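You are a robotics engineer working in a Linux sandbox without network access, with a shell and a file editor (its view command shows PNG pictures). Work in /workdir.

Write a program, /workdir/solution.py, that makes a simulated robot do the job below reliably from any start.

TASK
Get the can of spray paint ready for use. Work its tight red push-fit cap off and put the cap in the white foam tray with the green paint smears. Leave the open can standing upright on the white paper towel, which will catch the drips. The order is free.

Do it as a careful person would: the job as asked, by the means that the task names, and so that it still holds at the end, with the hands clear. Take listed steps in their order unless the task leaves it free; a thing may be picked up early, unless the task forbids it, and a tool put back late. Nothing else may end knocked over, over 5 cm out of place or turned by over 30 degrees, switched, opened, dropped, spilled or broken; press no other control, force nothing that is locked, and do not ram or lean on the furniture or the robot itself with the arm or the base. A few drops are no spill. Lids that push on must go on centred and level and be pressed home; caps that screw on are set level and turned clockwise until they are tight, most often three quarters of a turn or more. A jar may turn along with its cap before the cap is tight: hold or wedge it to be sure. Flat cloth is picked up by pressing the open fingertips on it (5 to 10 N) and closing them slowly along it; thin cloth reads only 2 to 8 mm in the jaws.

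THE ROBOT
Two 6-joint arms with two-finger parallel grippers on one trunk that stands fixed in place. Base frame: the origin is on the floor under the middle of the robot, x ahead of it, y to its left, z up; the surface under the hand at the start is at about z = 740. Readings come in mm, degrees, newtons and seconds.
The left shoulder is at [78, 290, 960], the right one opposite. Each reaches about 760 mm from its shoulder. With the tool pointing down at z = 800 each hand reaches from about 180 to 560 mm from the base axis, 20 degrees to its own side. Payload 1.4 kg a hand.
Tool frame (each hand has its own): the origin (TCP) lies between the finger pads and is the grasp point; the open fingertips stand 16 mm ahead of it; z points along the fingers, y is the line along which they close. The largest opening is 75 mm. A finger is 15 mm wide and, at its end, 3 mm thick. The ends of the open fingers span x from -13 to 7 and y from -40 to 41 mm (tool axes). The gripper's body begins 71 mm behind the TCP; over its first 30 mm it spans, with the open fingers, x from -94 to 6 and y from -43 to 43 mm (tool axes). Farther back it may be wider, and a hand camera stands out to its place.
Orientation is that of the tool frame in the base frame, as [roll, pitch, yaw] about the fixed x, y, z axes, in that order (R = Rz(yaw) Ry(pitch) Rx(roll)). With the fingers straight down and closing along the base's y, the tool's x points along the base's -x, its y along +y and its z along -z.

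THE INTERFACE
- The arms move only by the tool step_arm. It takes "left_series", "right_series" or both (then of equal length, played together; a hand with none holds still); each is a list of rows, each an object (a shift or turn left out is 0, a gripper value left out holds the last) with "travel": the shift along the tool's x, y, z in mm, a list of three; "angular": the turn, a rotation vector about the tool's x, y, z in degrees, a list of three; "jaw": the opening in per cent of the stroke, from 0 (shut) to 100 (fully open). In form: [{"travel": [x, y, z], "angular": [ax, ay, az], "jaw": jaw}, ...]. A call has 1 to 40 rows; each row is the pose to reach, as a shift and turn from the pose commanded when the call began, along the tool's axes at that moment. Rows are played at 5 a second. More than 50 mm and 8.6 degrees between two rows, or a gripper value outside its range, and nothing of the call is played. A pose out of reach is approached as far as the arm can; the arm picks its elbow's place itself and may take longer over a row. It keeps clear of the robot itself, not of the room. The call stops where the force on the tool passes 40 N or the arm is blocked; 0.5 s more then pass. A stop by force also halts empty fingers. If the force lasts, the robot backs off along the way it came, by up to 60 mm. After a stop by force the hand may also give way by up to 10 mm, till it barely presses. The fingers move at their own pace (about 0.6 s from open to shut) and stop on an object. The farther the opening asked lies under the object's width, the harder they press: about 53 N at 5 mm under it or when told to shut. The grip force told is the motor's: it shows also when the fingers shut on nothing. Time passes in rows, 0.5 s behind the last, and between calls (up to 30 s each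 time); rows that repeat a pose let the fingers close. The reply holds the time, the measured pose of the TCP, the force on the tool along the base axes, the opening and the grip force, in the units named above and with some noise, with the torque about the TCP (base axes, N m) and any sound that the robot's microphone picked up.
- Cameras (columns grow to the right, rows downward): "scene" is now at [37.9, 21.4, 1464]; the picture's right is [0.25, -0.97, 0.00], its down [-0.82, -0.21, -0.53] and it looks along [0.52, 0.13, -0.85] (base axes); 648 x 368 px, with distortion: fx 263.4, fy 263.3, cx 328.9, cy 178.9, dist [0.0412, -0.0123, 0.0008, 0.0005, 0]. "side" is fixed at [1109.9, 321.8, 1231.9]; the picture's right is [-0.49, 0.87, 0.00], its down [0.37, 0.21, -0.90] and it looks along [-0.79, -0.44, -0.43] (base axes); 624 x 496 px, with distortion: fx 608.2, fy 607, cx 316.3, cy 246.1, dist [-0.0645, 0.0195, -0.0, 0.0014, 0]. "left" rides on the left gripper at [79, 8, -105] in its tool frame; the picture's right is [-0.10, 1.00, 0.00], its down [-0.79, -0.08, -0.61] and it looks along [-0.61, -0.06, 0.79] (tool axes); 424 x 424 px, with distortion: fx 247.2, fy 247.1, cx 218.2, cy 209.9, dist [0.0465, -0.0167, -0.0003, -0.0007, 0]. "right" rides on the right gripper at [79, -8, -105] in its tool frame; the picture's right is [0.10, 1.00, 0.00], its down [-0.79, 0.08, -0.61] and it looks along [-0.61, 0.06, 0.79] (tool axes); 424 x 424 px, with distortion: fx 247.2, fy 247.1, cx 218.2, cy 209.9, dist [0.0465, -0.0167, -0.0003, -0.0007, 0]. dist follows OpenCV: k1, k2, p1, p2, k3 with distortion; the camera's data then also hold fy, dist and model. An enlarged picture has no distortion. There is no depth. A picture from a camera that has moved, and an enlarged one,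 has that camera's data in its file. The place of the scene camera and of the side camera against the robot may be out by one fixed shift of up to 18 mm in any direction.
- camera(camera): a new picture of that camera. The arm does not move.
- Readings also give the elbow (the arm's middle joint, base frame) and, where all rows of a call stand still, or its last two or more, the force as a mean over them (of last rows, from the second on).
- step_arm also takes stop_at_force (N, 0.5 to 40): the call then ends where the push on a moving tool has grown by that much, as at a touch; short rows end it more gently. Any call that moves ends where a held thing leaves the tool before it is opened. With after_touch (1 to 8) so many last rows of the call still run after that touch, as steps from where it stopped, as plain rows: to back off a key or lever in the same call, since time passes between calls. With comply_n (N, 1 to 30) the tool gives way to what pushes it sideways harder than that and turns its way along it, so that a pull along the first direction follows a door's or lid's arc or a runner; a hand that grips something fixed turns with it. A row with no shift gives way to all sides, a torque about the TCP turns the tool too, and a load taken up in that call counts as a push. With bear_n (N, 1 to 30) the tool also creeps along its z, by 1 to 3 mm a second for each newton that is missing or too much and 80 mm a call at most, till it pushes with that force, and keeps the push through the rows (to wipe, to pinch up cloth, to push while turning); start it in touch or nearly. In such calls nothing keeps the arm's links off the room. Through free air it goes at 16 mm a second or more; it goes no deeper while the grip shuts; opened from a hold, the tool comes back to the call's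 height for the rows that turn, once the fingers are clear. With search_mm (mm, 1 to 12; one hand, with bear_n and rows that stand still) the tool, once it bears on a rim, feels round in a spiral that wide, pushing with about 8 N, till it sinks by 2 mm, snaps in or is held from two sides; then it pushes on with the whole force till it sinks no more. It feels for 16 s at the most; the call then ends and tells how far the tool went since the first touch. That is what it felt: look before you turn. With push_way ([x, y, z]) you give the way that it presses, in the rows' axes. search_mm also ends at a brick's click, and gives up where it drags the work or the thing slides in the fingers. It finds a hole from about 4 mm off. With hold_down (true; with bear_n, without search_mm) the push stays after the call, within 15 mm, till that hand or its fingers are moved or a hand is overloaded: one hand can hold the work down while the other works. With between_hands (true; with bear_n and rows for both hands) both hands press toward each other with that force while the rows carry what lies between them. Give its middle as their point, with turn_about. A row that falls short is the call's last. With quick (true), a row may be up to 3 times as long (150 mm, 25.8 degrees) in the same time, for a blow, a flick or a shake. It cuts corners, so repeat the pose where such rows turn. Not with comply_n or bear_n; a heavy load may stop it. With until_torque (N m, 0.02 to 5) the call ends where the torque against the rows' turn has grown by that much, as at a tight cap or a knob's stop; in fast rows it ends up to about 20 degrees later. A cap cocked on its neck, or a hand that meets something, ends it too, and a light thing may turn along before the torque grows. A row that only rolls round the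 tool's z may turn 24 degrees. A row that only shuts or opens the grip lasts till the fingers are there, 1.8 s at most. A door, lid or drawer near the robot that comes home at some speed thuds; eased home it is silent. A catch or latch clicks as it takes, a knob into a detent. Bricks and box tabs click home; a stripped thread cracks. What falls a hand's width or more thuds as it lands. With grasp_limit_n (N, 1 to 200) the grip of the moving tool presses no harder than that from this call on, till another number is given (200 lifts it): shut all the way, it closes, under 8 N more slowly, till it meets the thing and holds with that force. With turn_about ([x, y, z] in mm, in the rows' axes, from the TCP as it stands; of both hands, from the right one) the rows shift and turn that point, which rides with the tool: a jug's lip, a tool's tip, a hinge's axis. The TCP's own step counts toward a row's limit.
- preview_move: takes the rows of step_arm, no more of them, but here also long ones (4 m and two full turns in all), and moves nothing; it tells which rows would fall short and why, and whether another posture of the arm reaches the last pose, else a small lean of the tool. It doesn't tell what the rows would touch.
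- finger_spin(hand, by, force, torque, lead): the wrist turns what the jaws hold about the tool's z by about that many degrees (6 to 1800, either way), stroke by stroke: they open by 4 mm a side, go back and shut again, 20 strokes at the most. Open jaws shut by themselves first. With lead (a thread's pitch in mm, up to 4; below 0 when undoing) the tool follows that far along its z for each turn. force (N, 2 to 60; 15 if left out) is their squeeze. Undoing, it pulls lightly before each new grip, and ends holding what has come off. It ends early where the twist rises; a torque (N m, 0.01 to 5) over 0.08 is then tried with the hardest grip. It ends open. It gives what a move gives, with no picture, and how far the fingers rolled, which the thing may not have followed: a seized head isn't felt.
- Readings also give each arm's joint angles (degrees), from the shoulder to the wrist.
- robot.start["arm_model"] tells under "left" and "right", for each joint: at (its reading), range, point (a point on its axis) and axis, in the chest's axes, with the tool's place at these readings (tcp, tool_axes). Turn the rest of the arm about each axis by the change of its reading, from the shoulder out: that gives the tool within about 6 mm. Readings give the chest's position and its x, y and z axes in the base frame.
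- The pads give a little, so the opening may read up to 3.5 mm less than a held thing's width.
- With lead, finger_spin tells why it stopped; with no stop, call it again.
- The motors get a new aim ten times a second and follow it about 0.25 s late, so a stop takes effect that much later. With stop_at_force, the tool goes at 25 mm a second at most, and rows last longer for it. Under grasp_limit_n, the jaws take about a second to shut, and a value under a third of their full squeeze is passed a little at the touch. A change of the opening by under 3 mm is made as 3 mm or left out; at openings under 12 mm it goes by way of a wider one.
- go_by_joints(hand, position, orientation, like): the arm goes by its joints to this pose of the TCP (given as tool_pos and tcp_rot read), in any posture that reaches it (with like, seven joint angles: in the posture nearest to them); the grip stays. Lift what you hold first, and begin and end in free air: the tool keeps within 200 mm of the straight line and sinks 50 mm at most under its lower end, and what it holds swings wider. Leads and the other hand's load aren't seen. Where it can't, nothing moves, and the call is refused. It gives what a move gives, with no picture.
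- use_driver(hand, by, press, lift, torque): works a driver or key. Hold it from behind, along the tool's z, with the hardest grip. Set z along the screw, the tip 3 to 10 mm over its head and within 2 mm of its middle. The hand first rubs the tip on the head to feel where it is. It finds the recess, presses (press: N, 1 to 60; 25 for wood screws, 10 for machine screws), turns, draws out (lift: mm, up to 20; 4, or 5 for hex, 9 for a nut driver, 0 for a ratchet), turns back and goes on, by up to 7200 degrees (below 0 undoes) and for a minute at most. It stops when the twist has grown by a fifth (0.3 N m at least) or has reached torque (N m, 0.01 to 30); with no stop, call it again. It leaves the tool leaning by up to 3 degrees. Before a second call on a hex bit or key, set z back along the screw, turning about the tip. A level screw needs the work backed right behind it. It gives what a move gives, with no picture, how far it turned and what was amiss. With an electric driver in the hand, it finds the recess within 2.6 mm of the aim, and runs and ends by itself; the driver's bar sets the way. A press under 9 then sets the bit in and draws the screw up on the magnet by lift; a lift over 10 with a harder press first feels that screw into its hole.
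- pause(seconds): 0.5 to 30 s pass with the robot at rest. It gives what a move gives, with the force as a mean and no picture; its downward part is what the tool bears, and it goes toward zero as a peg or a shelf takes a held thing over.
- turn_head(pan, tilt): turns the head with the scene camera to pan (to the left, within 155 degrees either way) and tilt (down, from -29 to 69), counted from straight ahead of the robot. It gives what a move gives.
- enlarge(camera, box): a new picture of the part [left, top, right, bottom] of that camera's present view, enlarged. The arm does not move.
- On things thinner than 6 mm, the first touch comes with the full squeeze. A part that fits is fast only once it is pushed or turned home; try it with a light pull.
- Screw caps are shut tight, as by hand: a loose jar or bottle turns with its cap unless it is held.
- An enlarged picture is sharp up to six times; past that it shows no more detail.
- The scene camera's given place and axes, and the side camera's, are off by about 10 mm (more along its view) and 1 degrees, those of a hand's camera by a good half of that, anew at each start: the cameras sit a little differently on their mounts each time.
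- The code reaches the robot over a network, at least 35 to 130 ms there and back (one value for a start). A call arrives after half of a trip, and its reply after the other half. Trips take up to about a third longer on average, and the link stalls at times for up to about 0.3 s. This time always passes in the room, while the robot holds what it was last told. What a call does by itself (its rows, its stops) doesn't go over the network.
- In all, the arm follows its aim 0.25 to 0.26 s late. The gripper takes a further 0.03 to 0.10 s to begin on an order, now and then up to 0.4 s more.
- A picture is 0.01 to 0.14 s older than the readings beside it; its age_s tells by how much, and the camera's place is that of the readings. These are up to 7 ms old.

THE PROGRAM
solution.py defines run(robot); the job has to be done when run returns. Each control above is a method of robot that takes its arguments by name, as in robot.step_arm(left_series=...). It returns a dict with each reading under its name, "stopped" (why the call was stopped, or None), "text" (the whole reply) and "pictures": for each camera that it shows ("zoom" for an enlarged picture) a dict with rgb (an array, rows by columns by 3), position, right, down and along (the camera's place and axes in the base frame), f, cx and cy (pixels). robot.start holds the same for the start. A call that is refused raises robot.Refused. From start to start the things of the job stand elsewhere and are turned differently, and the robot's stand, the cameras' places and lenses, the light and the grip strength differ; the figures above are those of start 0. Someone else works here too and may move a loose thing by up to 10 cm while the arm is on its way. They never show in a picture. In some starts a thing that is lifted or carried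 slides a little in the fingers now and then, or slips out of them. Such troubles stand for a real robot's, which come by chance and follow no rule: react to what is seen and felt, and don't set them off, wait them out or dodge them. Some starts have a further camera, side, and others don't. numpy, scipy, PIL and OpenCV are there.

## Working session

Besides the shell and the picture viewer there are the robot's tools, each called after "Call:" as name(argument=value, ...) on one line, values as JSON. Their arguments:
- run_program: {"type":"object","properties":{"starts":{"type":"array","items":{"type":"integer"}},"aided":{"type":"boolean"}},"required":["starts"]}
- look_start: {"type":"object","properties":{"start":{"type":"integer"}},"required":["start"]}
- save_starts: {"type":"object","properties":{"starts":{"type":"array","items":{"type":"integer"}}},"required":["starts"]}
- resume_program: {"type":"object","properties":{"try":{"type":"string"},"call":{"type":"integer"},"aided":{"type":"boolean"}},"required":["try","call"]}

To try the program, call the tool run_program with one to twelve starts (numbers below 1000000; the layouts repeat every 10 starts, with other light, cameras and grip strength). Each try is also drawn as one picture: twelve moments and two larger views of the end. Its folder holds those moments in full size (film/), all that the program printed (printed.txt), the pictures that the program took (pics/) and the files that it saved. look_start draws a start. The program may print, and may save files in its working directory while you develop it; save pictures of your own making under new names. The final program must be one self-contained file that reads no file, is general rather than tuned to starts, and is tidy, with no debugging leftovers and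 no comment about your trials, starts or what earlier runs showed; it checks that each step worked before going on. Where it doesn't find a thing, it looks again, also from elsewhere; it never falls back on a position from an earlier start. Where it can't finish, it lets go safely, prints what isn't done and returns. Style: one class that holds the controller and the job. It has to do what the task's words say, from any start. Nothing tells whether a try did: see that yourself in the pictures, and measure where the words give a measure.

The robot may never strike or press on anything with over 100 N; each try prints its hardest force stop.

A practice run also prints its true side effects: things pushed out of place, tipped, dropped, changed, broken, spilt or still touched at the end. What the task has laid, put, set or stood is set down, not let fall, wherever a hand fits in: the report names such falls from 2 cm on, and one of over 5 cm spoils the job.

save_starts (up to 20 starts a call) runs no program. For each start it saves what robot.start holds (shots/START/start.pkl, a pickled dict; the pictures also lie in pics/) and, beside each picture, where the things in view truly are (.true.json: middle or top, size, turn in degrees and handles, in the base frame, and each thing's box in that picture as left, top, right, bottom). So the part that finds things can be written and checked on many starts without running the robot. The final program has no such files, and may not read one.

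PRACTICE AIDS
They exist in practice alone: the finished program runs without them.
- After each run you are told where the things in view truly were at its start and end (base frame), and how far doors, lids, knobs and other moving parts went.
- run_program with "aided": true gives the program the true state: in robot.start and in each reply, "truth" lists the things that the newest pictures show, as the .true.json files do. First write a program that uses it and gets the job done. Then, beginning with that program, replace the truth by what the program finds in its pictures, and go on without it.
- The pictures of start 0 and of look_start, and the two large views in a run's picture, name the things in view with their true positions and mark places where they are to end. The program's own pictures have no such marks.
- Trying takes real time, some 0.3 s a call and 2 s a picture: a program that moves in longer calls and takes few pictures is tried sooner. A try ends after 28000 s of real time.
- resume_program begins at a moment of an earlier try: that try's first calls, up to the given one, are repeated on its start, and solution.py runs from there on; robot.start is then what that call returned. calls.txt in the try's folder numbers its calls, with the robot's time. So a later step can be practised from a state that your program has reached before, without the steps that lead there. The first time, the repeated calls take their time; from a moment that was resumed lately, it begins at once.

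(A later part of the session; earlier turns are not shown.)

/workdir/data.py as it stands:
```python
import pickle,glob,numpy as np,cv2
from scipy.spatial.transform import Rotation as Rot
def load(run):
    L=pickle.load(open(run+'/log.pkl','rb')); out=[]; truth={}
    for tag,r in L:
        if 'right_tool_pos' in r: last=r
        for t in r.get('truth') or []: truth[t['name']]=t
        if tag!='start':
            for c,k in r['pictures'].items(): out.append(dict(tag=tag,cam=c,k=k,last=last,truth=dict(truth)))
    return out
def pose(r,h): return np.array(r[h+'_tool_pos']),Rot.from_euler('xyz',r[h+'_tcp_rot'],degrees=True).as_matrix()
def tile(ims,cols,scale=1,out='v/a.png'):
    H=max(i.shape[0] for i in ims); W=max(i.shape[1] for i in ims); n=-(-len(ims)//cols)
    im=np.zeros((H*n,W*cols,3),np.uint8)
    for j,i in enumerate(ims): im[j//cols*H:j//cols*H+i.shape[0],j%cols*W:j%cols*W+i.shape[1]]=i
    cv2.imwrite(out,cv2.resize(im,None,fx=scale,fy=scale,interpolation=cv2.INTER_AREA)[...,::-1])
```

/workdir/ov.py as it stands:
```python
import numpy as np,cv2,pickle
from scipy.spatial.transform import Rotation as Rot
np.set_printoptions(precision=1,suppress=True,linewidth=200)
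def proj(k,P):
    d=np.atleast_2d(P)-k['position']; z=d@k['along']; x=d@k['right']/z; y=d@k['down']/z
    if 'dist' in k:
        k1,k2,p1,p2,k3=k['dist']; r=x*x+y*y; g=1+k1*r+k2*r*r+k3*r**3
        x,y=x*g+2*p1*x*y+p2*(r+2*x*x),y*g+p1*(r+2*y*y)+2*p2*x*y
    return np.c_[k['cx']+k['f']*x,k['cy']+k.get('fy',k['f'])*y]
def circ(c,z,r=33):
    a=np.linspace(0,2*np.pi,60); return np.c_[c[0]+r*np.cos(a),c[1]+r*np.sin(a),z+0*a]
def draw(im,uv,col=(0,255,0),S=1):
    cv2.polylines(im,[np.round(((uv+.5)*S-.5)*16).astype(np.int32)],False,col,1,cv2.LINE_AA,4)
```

View /workdir/v/a.png

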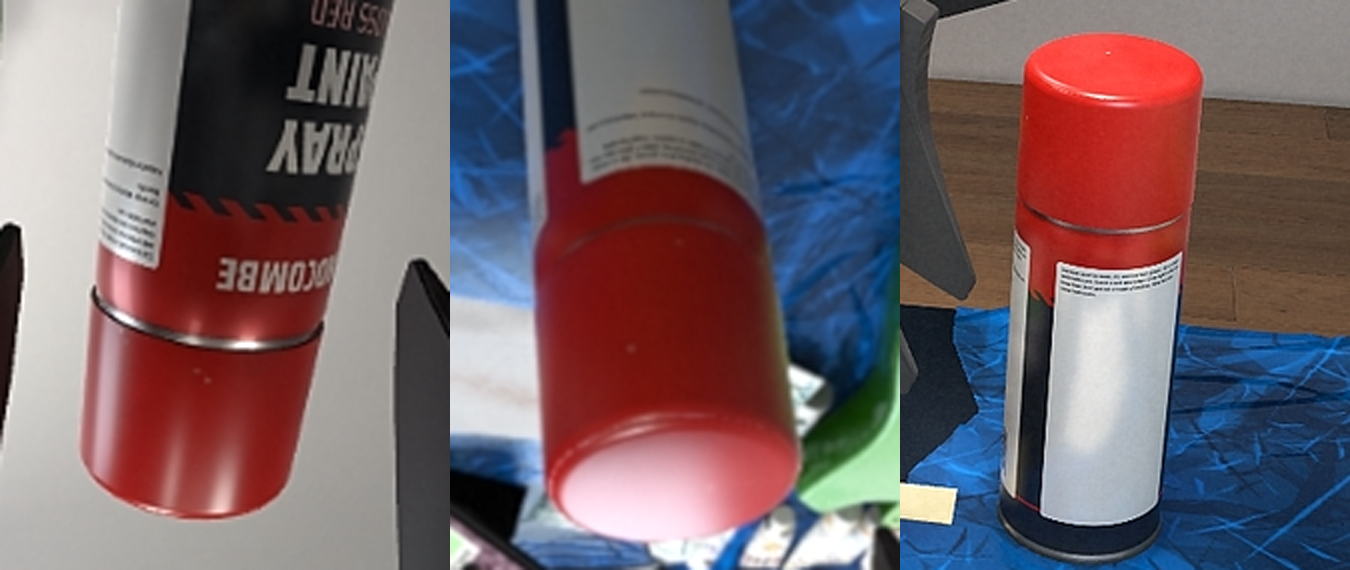

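View /workdir/v/b.png

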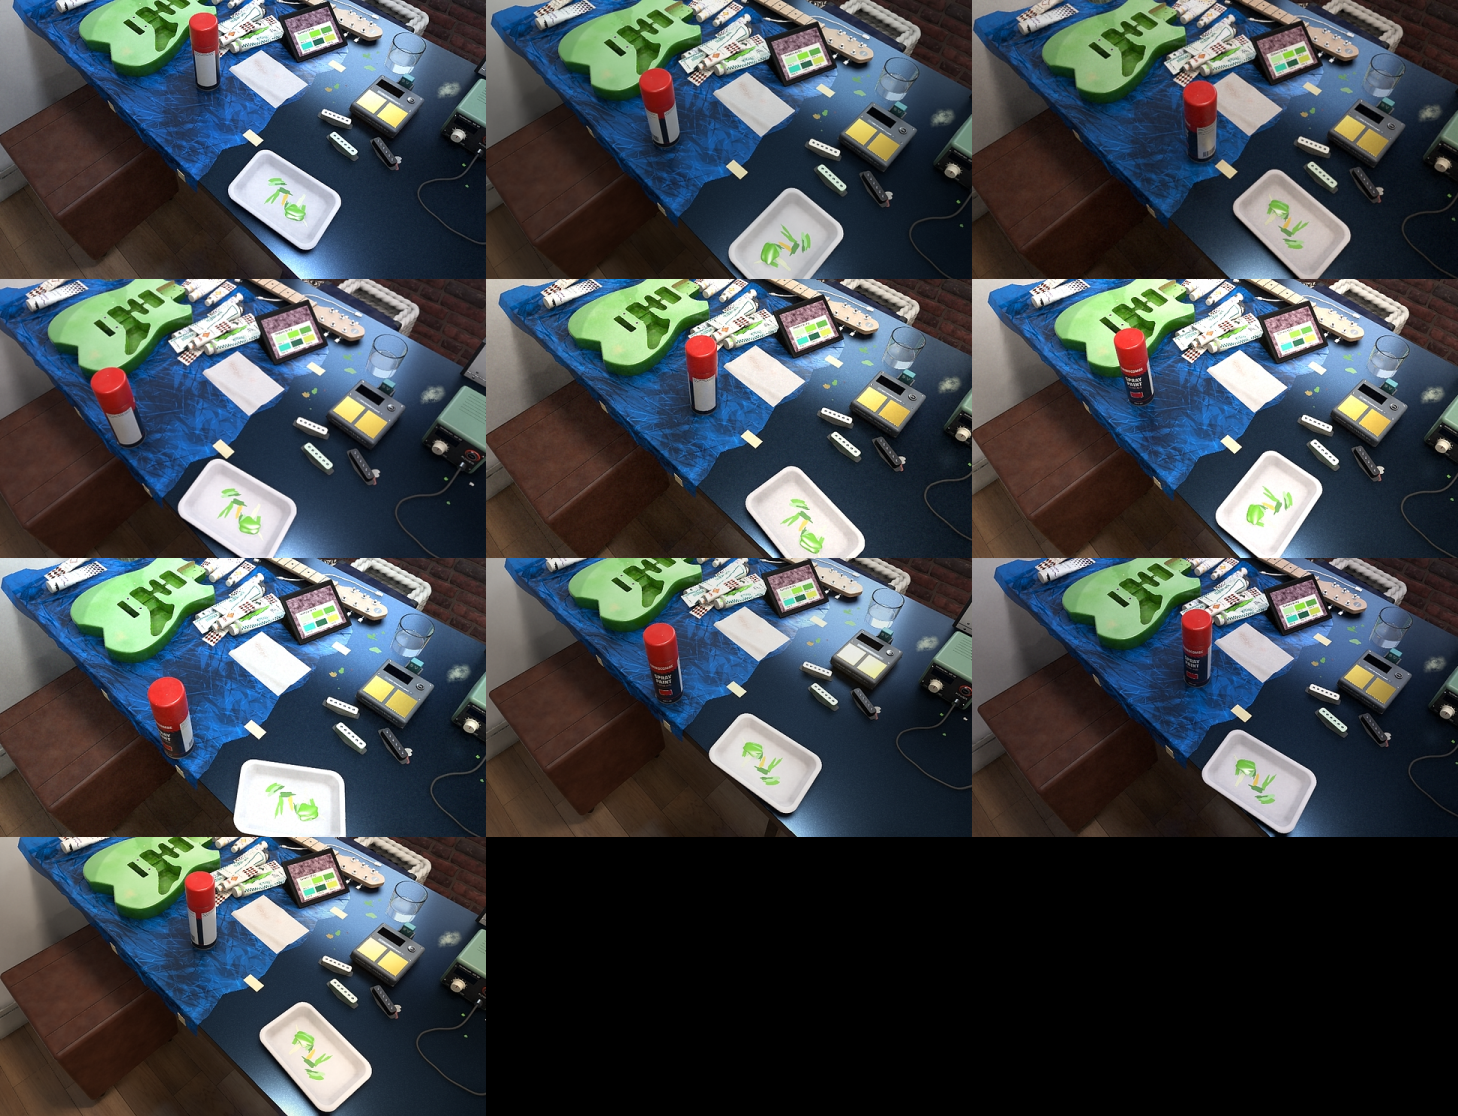

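```bash
cd /workdir; mkdir -p src; cat > src/0head.py <<'E'
"""Uncap a can of spray paint: the cap goes in the foam tray, the can on the paper towel."""
import cv2
import numpy as np
from scipy.ndimage import map_coordinates
from scipy.optimize import least_squares
from scipy.spatial.transform import Rotation

UP = np.array([0.0, 0.0, 1.0])
TABLE = 740.0

# The can, in mm above its foot.
RADIUS, SEAM, CAP_TOP, CAP_ROUND = 33.0, 146.5, 199.0, 6.0
CAP_HEIGHT = 51.0

# Straight edges of the right hand's shut fingers that its camera sees against the room (tool frame),
# the finger that each belongs to, and the side of it that faces the room. The left hand is a mirror image.
FINGER_EDGES = np.array([[[7, -2.0, 17.4], [7, -7.1, -11.6]], [[7, -6.6, -11.6], [7, -21.5, -47.0]],
                         [[-2.1, 0.4, 16.8], [-39.4, -1.4, -25.0]], [[7, 2.6, 14.6], [7, 7.2, -10.4]],
                         [[7, 6.6, -10.8], [7, 24.1, -52.3]], [[-4.3, -0.4, 14.5], [-41.5, 1.6, -26.3]]])
FINGER_SIDE = np.array([-1, -1, -1, 1, 1, 1])
FINGER_FACE = np.array([1, 1, -1, -1, -1, 1])


def unit(v):
    return v / np.linalg.norm(v, axis=-1, keepdims=True)


def turn(vector):
    """Rotation matrix of a rotation vector in degrees."""
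    return Rotation.from_rotvec(vector, degrees=True).as_matrix()


def heading(azimuth):
    return np.array([np.cos(np.radians(azimuth)), np.sin(np.radians(azimuth)), 0.0])


def tool_axes(azimuth, pitch, up=UP):
    """Tool axes for fingers that point along azimuth, pitch degrees down, and close at right angles to up."""
    y = unit(np.cross(up, heading(azimuth)))
    z = np.cos(np.radians(pitch)) * np.cross(y, up) - np.sin(np.radians(pitch)) * up
    return np.column_stack([np.cross(y, z), y, z])


def grid(*ranges):
    """All combinations of values from -limit to limit, for each (limit, step)."""
    axes = [step * np.arange(-(limit // step), limit // step + 1) for limit, step in ranges]
    return np.stack(np.meshgrid(*axes, indexing="ij"), -1).reshape(-1, len(axes))


def sample(image, uv):
    """Bilinear samples of a grey or colour image."""
    if image.ndim == 3:
        return np.stack([sample(image[..., c], uv) for c in range(image.shape[2])], -1)
    return map_coordinates(image, [uv[..., 1], uv[..., 0]], order=1, mode="nearest")


class Unfinished(Exception):
    """A step of the job can't be done."""


class SprayCanJob:
E
cat > src/2vision.py <<'E'
    # ---------------------------------------------------------------- cameras

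    @staticmethod
    def as_view(picture):
        rgb = cv2.GaussianBlur(picture["rgb"].astype(np.float32), (0, 0), 0.7)
        return {"rgb": rgb, "red": rgb[..., 0] - rgb[..., 1:].mean(2), "free": np.ones(rgb.shape[:2], np.uint8),
                "at": np.array(picture["position"], float),
                "axes": np.column_stack([picture["right"], picture["down"], picture["along"]]),
                "f": np.array([picture["f"], picture.get("fy", picture["f"])]),
                "c": np.array([picture["cx"], picture["cy"]]), "dist": np.array(picture.get("dist", np.zeros(5)), float)}

    @staticmethod
    def shifted(view, mount):
        """The view with its camera shifted and turned along its own axes."""
        return dict(view, at=view["at"] + view["axes"] @ mount[:3], axes=view["axes"] @ turn(mount[3:]))

    @staticmethod
    def project(view, points):
        local = (np.asarray(points, float) - view["at"]) @ view["axes"]
        x, y = np.moveaxis(np.clip(local[..., :2] / np.maximum(local[..., 2:], 1e-3), -1.6, 1.6), -1, 0)
        k1, k2, p1, p2, k3 = view["dist"]
        r = x * x + y * y
        gain = 1 + r * (k1 + r * (k2 + r * k3))
        return view["c"] + view["f"] * np.stack([x * gain + 2 * p1 * x * y + p2 * (r + 2 * x * x),
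                                                 y * gain + 2 * p2 * x * y + p1 * (r + 2 * y * y)], -1)

    @staticmethod
    def at_height(view, pixel, z):
        """The point at height z that a pixel shows."""
        matrix = np.array([[view["f"][0], 0, view["c"][0]], [0, view["f"][1], view["c"][1]], [0, 0, 1]])
        x, y = cv2.undistortPoints(np.array([[pixel]], float), matrix, view["dist"])[0, 0]
        ray = view["axes"] @ [x, y, 1]
        return view["at"] + ray * (z - view["at"][2]) / min(ray[2], -1e-3)

    @staticmethod
    def in_sight(view, uv):
        """Which pixels lie in the picture and are not hidden by the hand."""
        rows, columns = view["free"].shape
        u, v = np.moveaxis(np.rint(uv).astype(int), -1, 0)
        inside = (u > 2) & (v > 2) & (u < columns - 3) & (v < rows - 3)
        return inside & (view["free"][v.clip(0, rows - 1), u.clip(0, columns - 1)] > 0)

    def hand_view(self, hand, picture):
        """A hand camera's view, corrected for its mount, with the hand itself masked out."""
        view = self.shifted(self.as_view(picture), self.mount[hand])
        edges = self.project(view, self.finger_points(hand, np.array([0.0, 1.0])))
        rail = self.project(view, self.from_tool(hand, [[7, -90, -52], [7, 90, -52]]))
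        hidden = np.zeros_like(view["free"])
        for outline in (edges[:3].reshape(-1, 2), edges[3:].reshape(-1, 2), rail):
            hull = cv2.convexHull(np.vstack([outline, outline + [0, 500]]).astype(np.int32))
            cv2.fillConvexPoly(hidden, hull, 1)
        view["free"] = 1 - cv2.dilate(hidden, np.ones((11, 11), np.uint8))
        return view

    def finger_points(self, hand, along):
        points = FINGER_EDGES[:, :1] + (FINGER_EDGES[:, 1:] - FINGER_EDGES[:, :1]) * along[:, None]
        points[..., 1] += FINGER_SIDE[:, None] * self.gap(hand) / 2
        return self.from_tool(hand, points * [1, 1 if hand == "right" else -1, 1])

    @staticmethod
    def peaks(strength, offsets):
        """Place and height of the peak in each row of edge strengths, favouring peaks near the middle."""
        best = np.argmax(np.sqrt(np.maximum(strength, 0)) * np.exp(-0.5 * (offsets / offsets[-1]) ** 2), -1)
        rows = np.arange(len(strength))
        for _ in range(4):
            near = np.clip(best[:, None] + [-1, 0, 1], 0, len(offsets) - 1)
            best = near[rows, np.argmax(strength[rows[:, None], near], 1)]
        height = strength[rows, best]
        weight = np.maximum(strength - 0.7 * height[:, None], 0) * (np.abs(offsets - offsets[best, None]) < 1.6)
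        inner = (best > 0) & (best < len(offsets) - 1)
        return (weight * offsets).sum(1) / (weight.sum(1) + 1e-9), height * inner

    def fit_mount(self, hand, picture):
        """How a hand camera sits on its mount, from the open fingers' outline, and the share of it that fits."""
        view = self.as_view(picture)
        grey = np.log(view["rgb"].mean(2) + 10)
        points = self.finger_points(hand, np.linspace(0.15, 0.85, 12))
        step = unit(np.gradient(self.project(view, points), axis=1))
        face = FINGER_FACE[:, None, None] * (1 if hand == "right" else -1)
        normal = (np.stack([-step[..., 1], step[..., 0]], -1) * face).reshape(-1, 2)
        points = points.reshape(-1, 3)
        shifts = grid((12, 1.5), (12, 1.5), (24, 3))
        uv = self.project(view, points - (shifts @ view["axes"].T)[:, None])
        contrast = sample(grey, uv + 2 * normal) - sample(grey, uv - 2 * normal)
        mount = np.r_[shifts[np.argmax(np.sqrt(np.clip(contrast, 0, 0.5)).sum(1))], 0, 0, 0]
        for reach in (5, 3, 2):
            uv = self.project(self.shifted(view, mount), points)
            offsets = np.arange(-reach, reach + 0.1, 0.25)
            line = uv[:, None] + offsets[:, None] * normal[:, None]
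            rise = sample(view["rgb"], line + normal[:, None]) - sample(view["rgb"], line - normal[:, None])
            offset, height = self.peaks(np.abs(rise.mean(2)), offsets)
            edge, found = uv + offset[:, None] * normal, height > 5

            def misfit(m):
                miss = ((edge - self.project(self.shifted(view, m), points)) * normal).sum(1)
                return np.r_[miss * found / 0.5, m / [4, 4, 8, 0.5, 0.5, 0.5] / 2]

            result = least_squares(misfit, mount, loss="cauchy")
            mount = result.x
        return mount, np.mean(found & (np.abs(result.fun[:len(points)]) < 1.5))

    # ---------------------------------------------------------------- the can and the cap in a picture

    @staticmethod
    def outline(eye, foot, axis, part):
        """Points on the outline of the "capped" can, the "open" can or the loose "cap", their outward normals,
        and their kind: 0 the edge of something red, 1 any edge, 2 the seam."""
        rise = (eye - foot) @ axis
        toward = eye - foot - rise * axis
        distance = max(np.linalg.norm(toward), 1e-6)
        toward = toward / distance
        across = np.cross(axis, toward)
        points, normals, kinds = [], [], []

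        def add(angle, radius, z, lean, kind):
            angle, radius, z, lean, kind = np.broadcast_arrays(angle, radius, z, lean, kind)
            out = np.cos(angle)[:, None] * toward + np.sin(angle)[:, None] * across
            points.append(foot + radius[:, None] * out + z[:, None] * axis)
            normals.append(np.cos(lean)[:, None] * out + np.sin(lean)[:, None] * axis)
            kinds.append(kind)

        def add_rim(z, rounding, way, kind):
            angle = np.radians(np.arange(-176, 180, 8))
            a, b = RADIUS - rounding - distance * np.cos(angle), way * (z - rise) - rounding
            spread = np.arccos(np.clip(-rounding / np.hypot(a, b), -1, 1))
            for lean in (np.arctan2(b, a) + spread, np.arctan2(b, a) - spread):
                lean = lean % (2 * np.pi)
                on = lean < np.pi / 2
                add(angle[on], RADIUS - rounding * (1 - np.cos(lean[on])),
                    z - way * rounding * (1 - np.sin(lean[on])), way * lean[on], kind)

        top = {"capped": CAP_TOP, "open": SEAM, "cap": CAP_HEIGHT}[part]
        side = np.arccos(min(RADIUS / distance, 1))
        z = np.arange(5, top - 6, 3.0)
        for angle in (side, -side):
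            add(angle, RADIUS, z, 0.0, ((z < SEAM - 14) & (part != "cap")).astype(int))
        add_rim(0.0, 1.5, -1, int(part != "cap"))
        if part != "open":
            add_rim(top, CAP_ROUND, 1, 0)
        if part != "cap":
            add(np.linspace(-0.75, 0.75, 16) * side, RADIUS, SEAM, np.pi / 2, 2)
        return np.vstack(points), np.vstack(normals), np.concatenate(kinds)

    def outline_in(self, view, foot, axis, part):
        points, normals, kinds = self.outline(view["at"], foot, axis, part)
        uv = self.project(view, points)
        rays = unit(points - view["at"])
        along = self.project(view, points + np.cross(normals, rays)) - uv
        normal = unit(np.column_stack([-along[:, 1], along[:, 0]]) + 1e-12)
        normal *= np.sign(((self.project(view, points + normals) - uv) * normal).sum(1))[:, None]
        return points, normal, kinds

    def edge_strength(self, view, uv, normal, kinds, span):
        """How much the picture looks like the outline at these pixels; the last axis of uv but one runs along it."""
        strength = np.zeros(uv.shape[:-1])
        for kind in range(3):
            at, step = uv[..., kinds == kind, :], span * normal[kinds == kind]
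            if kind == 0:
                value = sample(view["red"], at - step) - sample(view["red"], at + step)
            elif kind == 1:
                value = np.abs(sample(view["rgb"], at - step) - sample(view["rgb"], at + step)).max(-1)
            else:
                value = np.minimum(sample(view["red"], at - 2 * step), sample(view["red"], at + 2 * step))
                value = value - sample(view["red"], at)
            strength[..., kinds == kind] = value
        return np.maximum(strength, 0) * self.in_sight(view, uv)

    def fit_can(self, view, foot, axis, part, spread, lean):
        """Fit the outline to the picture, within spread mm (across, up, away) and lean degrees of a guess.
        Gives the foot, the axis and the share of the visible outline that lies on edges."""
        height = {"capped": 165.0, "open": 130.0, "cap": 25.0}[part]
        pivot = foot + height * axis
        away = pivot - view["at"]
        pixel = np.linalg.norm(away) / view["f"][0]
        across = unit(np.cross(away, axis))
        ways = np.array([across, axis, np.cross(axis, across)])
        spread = np.array(spread, float)

        def placed(x):
            new_axis = turn(x[3] * ways[2] + x[4] * ways[0]) @ axis
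            return pivot + x[:3] @ ways - height * new_axis, new_axis

        def moved(points, x, dx):
            spin = np.radians(dx[..., 3:] @ ways[[2, 0]])[..., None, :]
            return points + (dx[..., :3] @ ways)[..., None, :] + np.cross(spin, points - pivot - x[:3] @ ways)

        x = np.zeros(5)
        coarse, fine = 4 * pixel, 1.5 * pixel
        searches = [(grid((spread[0], coarse), (spread[1], coarse), (spread[2], 2 * coarse), (0, 1), (0, 1)), 4.0),
                    (grid((coarse, fine), (coarse, fine), (min(2 * coarse, spread[2]), 2 * fine), (lean, 1),
                          (lean, 4)), 1.5)]
        for stage, (steps, span) in enumerate(searches):
            points, normal, kinds = self.outline_in(view, *placed(x), part)
            use = np.flatnonzero((kinds != 1) | (stage > 0) | (part == "open"))[::2]
            uv = self.project(view, moved(points[use], x, steps))
            score = np.sqrt(self.edge_strength(view, uv, normal[use], kinds[use], span).clip(0, 80)).sum(1)
            x = x + steps[np.argmax(score)]
        prior = np.r_[np.maximum(spread, 0.1), max(lean, 0.1), max(lean, 0.1)]
        for reach in (5, 4, 3, 2):
            points, normal, kinds = self.outline_in(view, *placed(x), part)
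            uv = self.project(view, points)
            offsets = np.arange(-reach, reach + 0.1, 0.25)
            strength = self.edge_strength(view, uv + offsets[:, None, None] * normal, normal, kinds, 1.0)
            offset, strong = self.peaks(strength.T, offsets)
            seen = self.in_sight(view, uv)
            edge, found = uv + offset[:, None] * normal, seen & (strong > 6)

            def misfit(dx):
                miss = ((edge - self.project(view, moved(points, x, dx))) * normal).sum(1)
                return np.r_[miss * found / 0.7, (x + dx) / prior]

            result = least_squares(misfit, np.zeros(5), loss="cauchy")
            x = x + result.x
        good = found & (np.abs(result.fun[:len(points)]) < 1.7)
        red = seen & (kinds == 0)
        quality = min(good.sum() / max(seen.sum(), 50), (good & red).sum() / max(red.sum(), 6))
        return (*placed(x), quality)

E
cat > tv.py <<'E'
import sys,time
from data import *
from ov import draw
src=open('src/0head.py').read()+open('src/2vision.py').read()
exec(src)
np.set_printoptions(precision=1,suppress=True,linewidth=200)
class T(SprayCanJob):
    def __init__(s): s.mount={'left':np.zeros(6),'right':np.zeros(6)}
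    def gap(s,h): return s.now[h+'_finger_gap']
    def from_tool(s,h,P):
        p,R=pose(s.now,h); return p+np.array(P)@R.T
M,X=pickle.load(open('ba.pkl','rb'))
ims=[]
for s in range(10):
    D=load(f'runs/003_start{s}'); J=T()
    for i,(h,tag) in enumerate((('left','calL'),('right','calR'))):
        d=[d for d in D if d['tag']==tag][0]; J.now=d['last']; t=time.time()
        m,q=J.fit_mount(h,d['k']); J.mount[h]=m
        d=[d for d in D if d['tag']=='park'+tag[-1]][0]; J.now=d['last']
        m2,q2=J.fit_mount(h,d['k'])
        if len(sys.argv)>1: print(s,h,m-X[2*s+i],round(q,2),'park',m2-m,round(q2,2),round(time.time()-t,2))
    for d in D:
        if d['tag'] in('bodyR','capL','zcan'):
            J.now=d['last']; c=np.array(d['truth']['spray can']['centre']); c[2]=740; t=time.time()
            if d['tag']=='zcan': v=J.as_view(d['k']); f,a,q=J.fit_can(v,c,UP,'capped',(35,0,45),0)
            else: v=J.hand_view(d['cam'],d['k']); f,a,q=J.fit_can(v,c,UP,'capped',(45,45,30),8)
            az=np.arctan2(*(c-v['at'])[[1,0]]); Rz=Rot.from_euler('z',-az).as_matrix()
            print(s,d['tag'],'top',Rz@(f+170*a-c-170*UP),'tilt',np.degrees(Rz@a)[:2],round(q,2),round(time.time()-t,2))
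            im=d['k']['rgb'].copy(); im[v['free']==0]//=2
            for u in J.project(v,J.outline_in(v,f,a,'capped')[0]): cv2.circle(im,tuple(np.rint(u*16).astype(int).tolist()),12,(0,255,0),-1,cv2.LINE_AA,4)
            if d['tag']!='zcan' and s in(1,4,8): ims.append(im[:330,70:370])
tile(ims,5,1)
E
python3 tv.py 1
```

```text
0 left [-2.7  0.6 -0.2  0.2  0.9 -0.4] 1.0 park [ 0.5  1.3  0.4 -0.1 -0.2  0.1] 0.9 0.13
0 right [ 1.1  0.7 -0.1  0.3 -0.3  0.1] 1.0 park [ 1.4 -0.1 -1.4 -0.  -0.5  0.1] 0.93 0.11
0 zcan top [23.9  3.   7.6] tilt [ 0.  -0.1] 0.87 0.04
0 bodyR top [ 3.7  8.4 18.3] tilt [-5.4 -1.8] 0.89 0.34
0 bodyR top [20.5  5.9 30. ] tilt [ 1.3 -0.9] 0.62 0.27
0 bodyR top [22.9  4.4 28.7] tilt [6.7 0.5] 0.64 0.3
0 capL top [ 8.4 -2.1  8.9] tilt [-3.3  0.1] 0.86 0.29
0 capL top [11.5 -5.2  7.3] tilt [-9.1  1.6] 0.71 0.34
1 left [-2.5  0.6 -0.2  0.2  0.8 -0.3] 1.0 park [ 1.2 -0.1  1.  -0.2 -0.3  0.1] 0.9 0.11
1 right [ 0.7  0.6 -0.1  0.2 -0.1  0. ] 1.0 park [ 4.2  0.3 -0.6 -0.7 -1.   0.7] 0.94 0.11
1 zcan top [16.8  8.8 -5.5] tilt [ 0.7 -0.1] 0.88 0.04
1 bodyR top [ 2.1 11.5 15.2] tilt [-2.6 -4.2] 0.96 0.28
1 bodyR top [-0.   4.  16.3] tilt [-2.7 -4.2] 0.98 0.27
1 bodyR top [26.6  6.2 38.8] tilt [ 9.  -1.6] 0.68 0.3
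1 capL top [ 6.5  0.1 -2.8] tilt [-0.4  2.7] 0.86 0.3
1 capL top [ 3.8 -2.8 -1.3] tilt [-6.7  1.4] 0.78 0.3
2 left [-2.4  0.7  0.   0.3  0.8 -0.3] 1.0 park [-0.2 -0.7  0.4 -0.1  0.1 -0. ] 0.93 0.1
2 right [ 0.8  0.6 -0.2  0.2 -0.2  0. ] 1.0 park [ 2.  -0.9 -0.  -0.4 -0.8  0.5] 0.94 0.1
2 zcan top [13.4  3.6  0. ] tilt [0.7 0. ] 0.88 0.03
2 bodyR top [ 7.5  8.6 24.5] tilt [-7.6 -1.4] 0.92 0.27
2 bodyR top [ 1.4  7.7 22.3] tilt [-3.8 -0.9] 0.88 0.27
2 bodyR top [26.5 12.  27.4] tilt [-1.8 -0.6] 0.61 0.3
2 capL top [18.6 -0.1  4.8] tilt [ 0.9 -0.8] 0.86 0.33
2 capL top [12.3 -3.7  6.7] tilt [-0.8 -0.7] 0.82 0.31
3 left [-3.   0.7 -0.   0.3  0.9 -0.4] 1.0 park [ 1.   0.8  0.4 -0.1 -0.2  0.1] 0.93 0.11
3 right [ 1.2  0.6 -0.1  0.2 -0.3  0.1] 1.0 park [ 1.7 -1.  -1.2 -0.2 -0.8  0.4] 0.81 0.1
3 zcan top [9.3 3.2 0. ] tilt [0.  0.2] 0.88 0.03
3 bodyR top [ 4.3 20.4 28.8] tilt [-5.5  2.9] 0.92 0.27
3 bodyR top [ 0.9 20.8 27.9] tilt [-4.5  2.7] 0.89 0.26
3 bodyR top [ 1.1 21.4 25.1] tilt [-4.   2.8] 0.93 0.3
3 capL top [  3.3  12.3 -10.9] tilt [-10.2  -0.9] 0.7 0.29
3 capL top [  4.    4.9 -10.1] tilt [-9.3 -0.2] 0.68 0.3
4 left [-2.4  0.8  0.   0.3  0.7 -0.3] 1.0 park [ 1.8  0.5  0.5 -0.2 -0.5  0.3] 0.89 0.13
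4 right [ 0.4  0.6 -0.1  0.3 -0.  -0. ] 1.0 park [ 3.8 -1.2 -0.3 -0.4 -1.5  1. ] 0.85 0.11
4 zcan top [ 0.4 13.8 -1.8] tilt [ 0.1 -0.2] 0.91 0.04
4 bodyR top [ 16.4  -7.3 -23.1] tilt [-0.6 -2.5] 0.96 0.34
4 bodyR top [ 17.8  -8.4 -21.8] tilt [ 0.5 -2.3] 0.96 0.3
4 bodyR top [ 15.  -10.  -19.3] tilt [ 1.3 -2.2] 0.95 0.32
4 capL top [13.1 -1.6 -6.8] tilt [15.1 -3.4] 0.75 0.38
4 capL top [10.1 -2.5 -3.9] tilt [ 8.1 -2.6] 0.74 0.36
5 left [-2.5  0.6 -0.1  0.3  0.8 -0.3] 1.0 park [ 2.  -0.7 -0.1 -0.3 -0.8  0.4] 0.85 0.11
5 right [ 1.4  0.6 -0.1  0.3 -0.4  0.1] 1.0 park [ 0.9 -0.8  0.4 -0.1 -0.5  0.3] 0.97 0.1
5 zcan top [ 33.3 -18.5 -14. ] tilt [ 2.  -0.5] 0.89 0.04
5 bodyR top [ 3.5  5.2 15.1] tilt [-4.4 -2.9] 0.98 0.29
5 bodyR top [ 1.8  2.5 15.3] tilt [-3. -3.] 0.87 0.31
5 bodyR top [ 0.6  1.7 13.7] tilt [-2.8 -2.9] 0.83 0.31
5 capL top [ 9.  -3.5 -0.3] tilt [-10.1  -1.2] 0.78 0.3
5 capL top [ 7.7 -2.6 -0.4] tilt [-8.1 -1. ] 0.74 0.32
6 left [-2.6  0.7  0.1  0.3  0.8 -0.3] 1.0 park [ 0.3  0.4  0.4 -0.1 -0.1  0.1] 0.92 0.12
6 right [ 1.5  0.6 -0.1  0.3 -0.5  0.2] 1.0 park [ 1.2 -1.6 -0.6 -0.3 -0.6  0.5] 0.93 0.11
6 zcan top [ 2.8  3.2 -3.6] tilt [ 1.  -0.1] 0.88 0.04
6 bodyR top [ 6.1 -0.3  3.1] tilt [-2.3 -4.2] 0.93 0.31
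6 bodyR top [ 5.9 -3.2  3.2] tilt [-1.2 -4.3] 0.85 0.31
6 bodyR top [ 6.1 -2.4  5.9] tilt [-3.6 -4.9] 0.83 0.34
6 capL top [ 7.4  1.2 -5.7] tilt [-5.4  0.7] 0.88 0.32
6 capL top [  5.1  -1.5 -23.8] tilt [-12.2   2.6] 0.72 0.37
7 left [-2.1  0.6 -0.2  0.2  0.6 -0.2] 1.0 park [ 1.3 -1.4  0.8 -0.1 -0.5  0.2] 0.83 0.12
7 right [ 1.   0.6 -0.1  0.3 -0.2  0.1] 1.0 park [ 8.4  0.1 -0.4 -0.4 -3.   1.5] 0.88 0.12
7 zcan top [  6.2 -26.5  -6.3] tilt [ 1.1 -0.1] 0.91 0.04
7 bodyR top [10.4 -5.9 -9.8] tilt [-1.4 -2.3] 0.94 0.31
7 bodyR top [10.5 -9.7 -9.4] tilt [ 0.2 -2.1] 0.88 0.31
7 bodyR top [10.7 -7.3 -5.7] tilt [-2.2 -2.8] 0.88 0.33
7 capL top [10.1  2.2 -0.1] tilt [-7.7 -0.4] 0.85 0.35
7 capL top [7.6 0.1 0.9] tilt [-6.3 -0.2] 0.8 0.36
8 left [-2.4  0.6 -0.3  0.2  0.7 -0.3] 1.0 park [ 0.8 -1.3  1.  -0.3 -0.3  0.2] 0.82 0.11
8 right [ 1.3  0.6 -0.1  0.2 -0.3  0.1] 1.0 park [ 0.8 -1.2  1.3 -0.5 -0.4  0.2] 0.82 0.11
8 zcan top [ 20.5   0.6 -12.3] tilt [ 0.  -0.9] 0.95 0.04
8 bodyR top [ 0.4  6.6 19.5] tilt [-3.4 -1.7] 0.99 0.29
8 bodyR top [-1.9  6.4 20.4] tilt [-3.7 -1.6] 0.98 0.28
8 bodyR top [22.6 12.2 29.7] tilt [-2.2 -1.4] 0.67 0.3
8 capL top [11.2 -2.5  4.5] tilt [-5.7  0.9] 0.9 0.32
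8 capL top [14.  -4.2 -0.6] tilt [1.4 0.7] 0.64 0.36
9 left [-2.   0.7 -0.2  0.3  0.6 -0.3] 1.0 park [0.2 0.3 0.8 0.  0.  0. ] 0.89 0.11
9 right [ 1.7  0.6 -0.1  0.3 -0.5  0.1] 1.0 park [ 0.5  1.2 -0.2  0.   0.1 -0.2] 0.92 0.1
9 zcan top [11.2 -1.5 -5.4] tilt [-0.  -0.9] 0.94 0.04
9 bodyR top [ 11.3  -8.4 -15.4] tilt [-1.4  1.1] 0.96 0.29
9 bodyR top [17.8 -9.6 -9.1] tilt [-6.2  2.5] 0.82 0.29
9 bodyR top [  9.7  -7.7 -12.7] tilt [0.8 1.2] 0.97 0.31
9 capL top [ 9.  -5.6 23.7] tilt [-5.8  1.3] 0.89 0.29
9 capL top [ 5.2 -7.4 20. ] tilt [-5.5  1.2] 0.77 0.3
```

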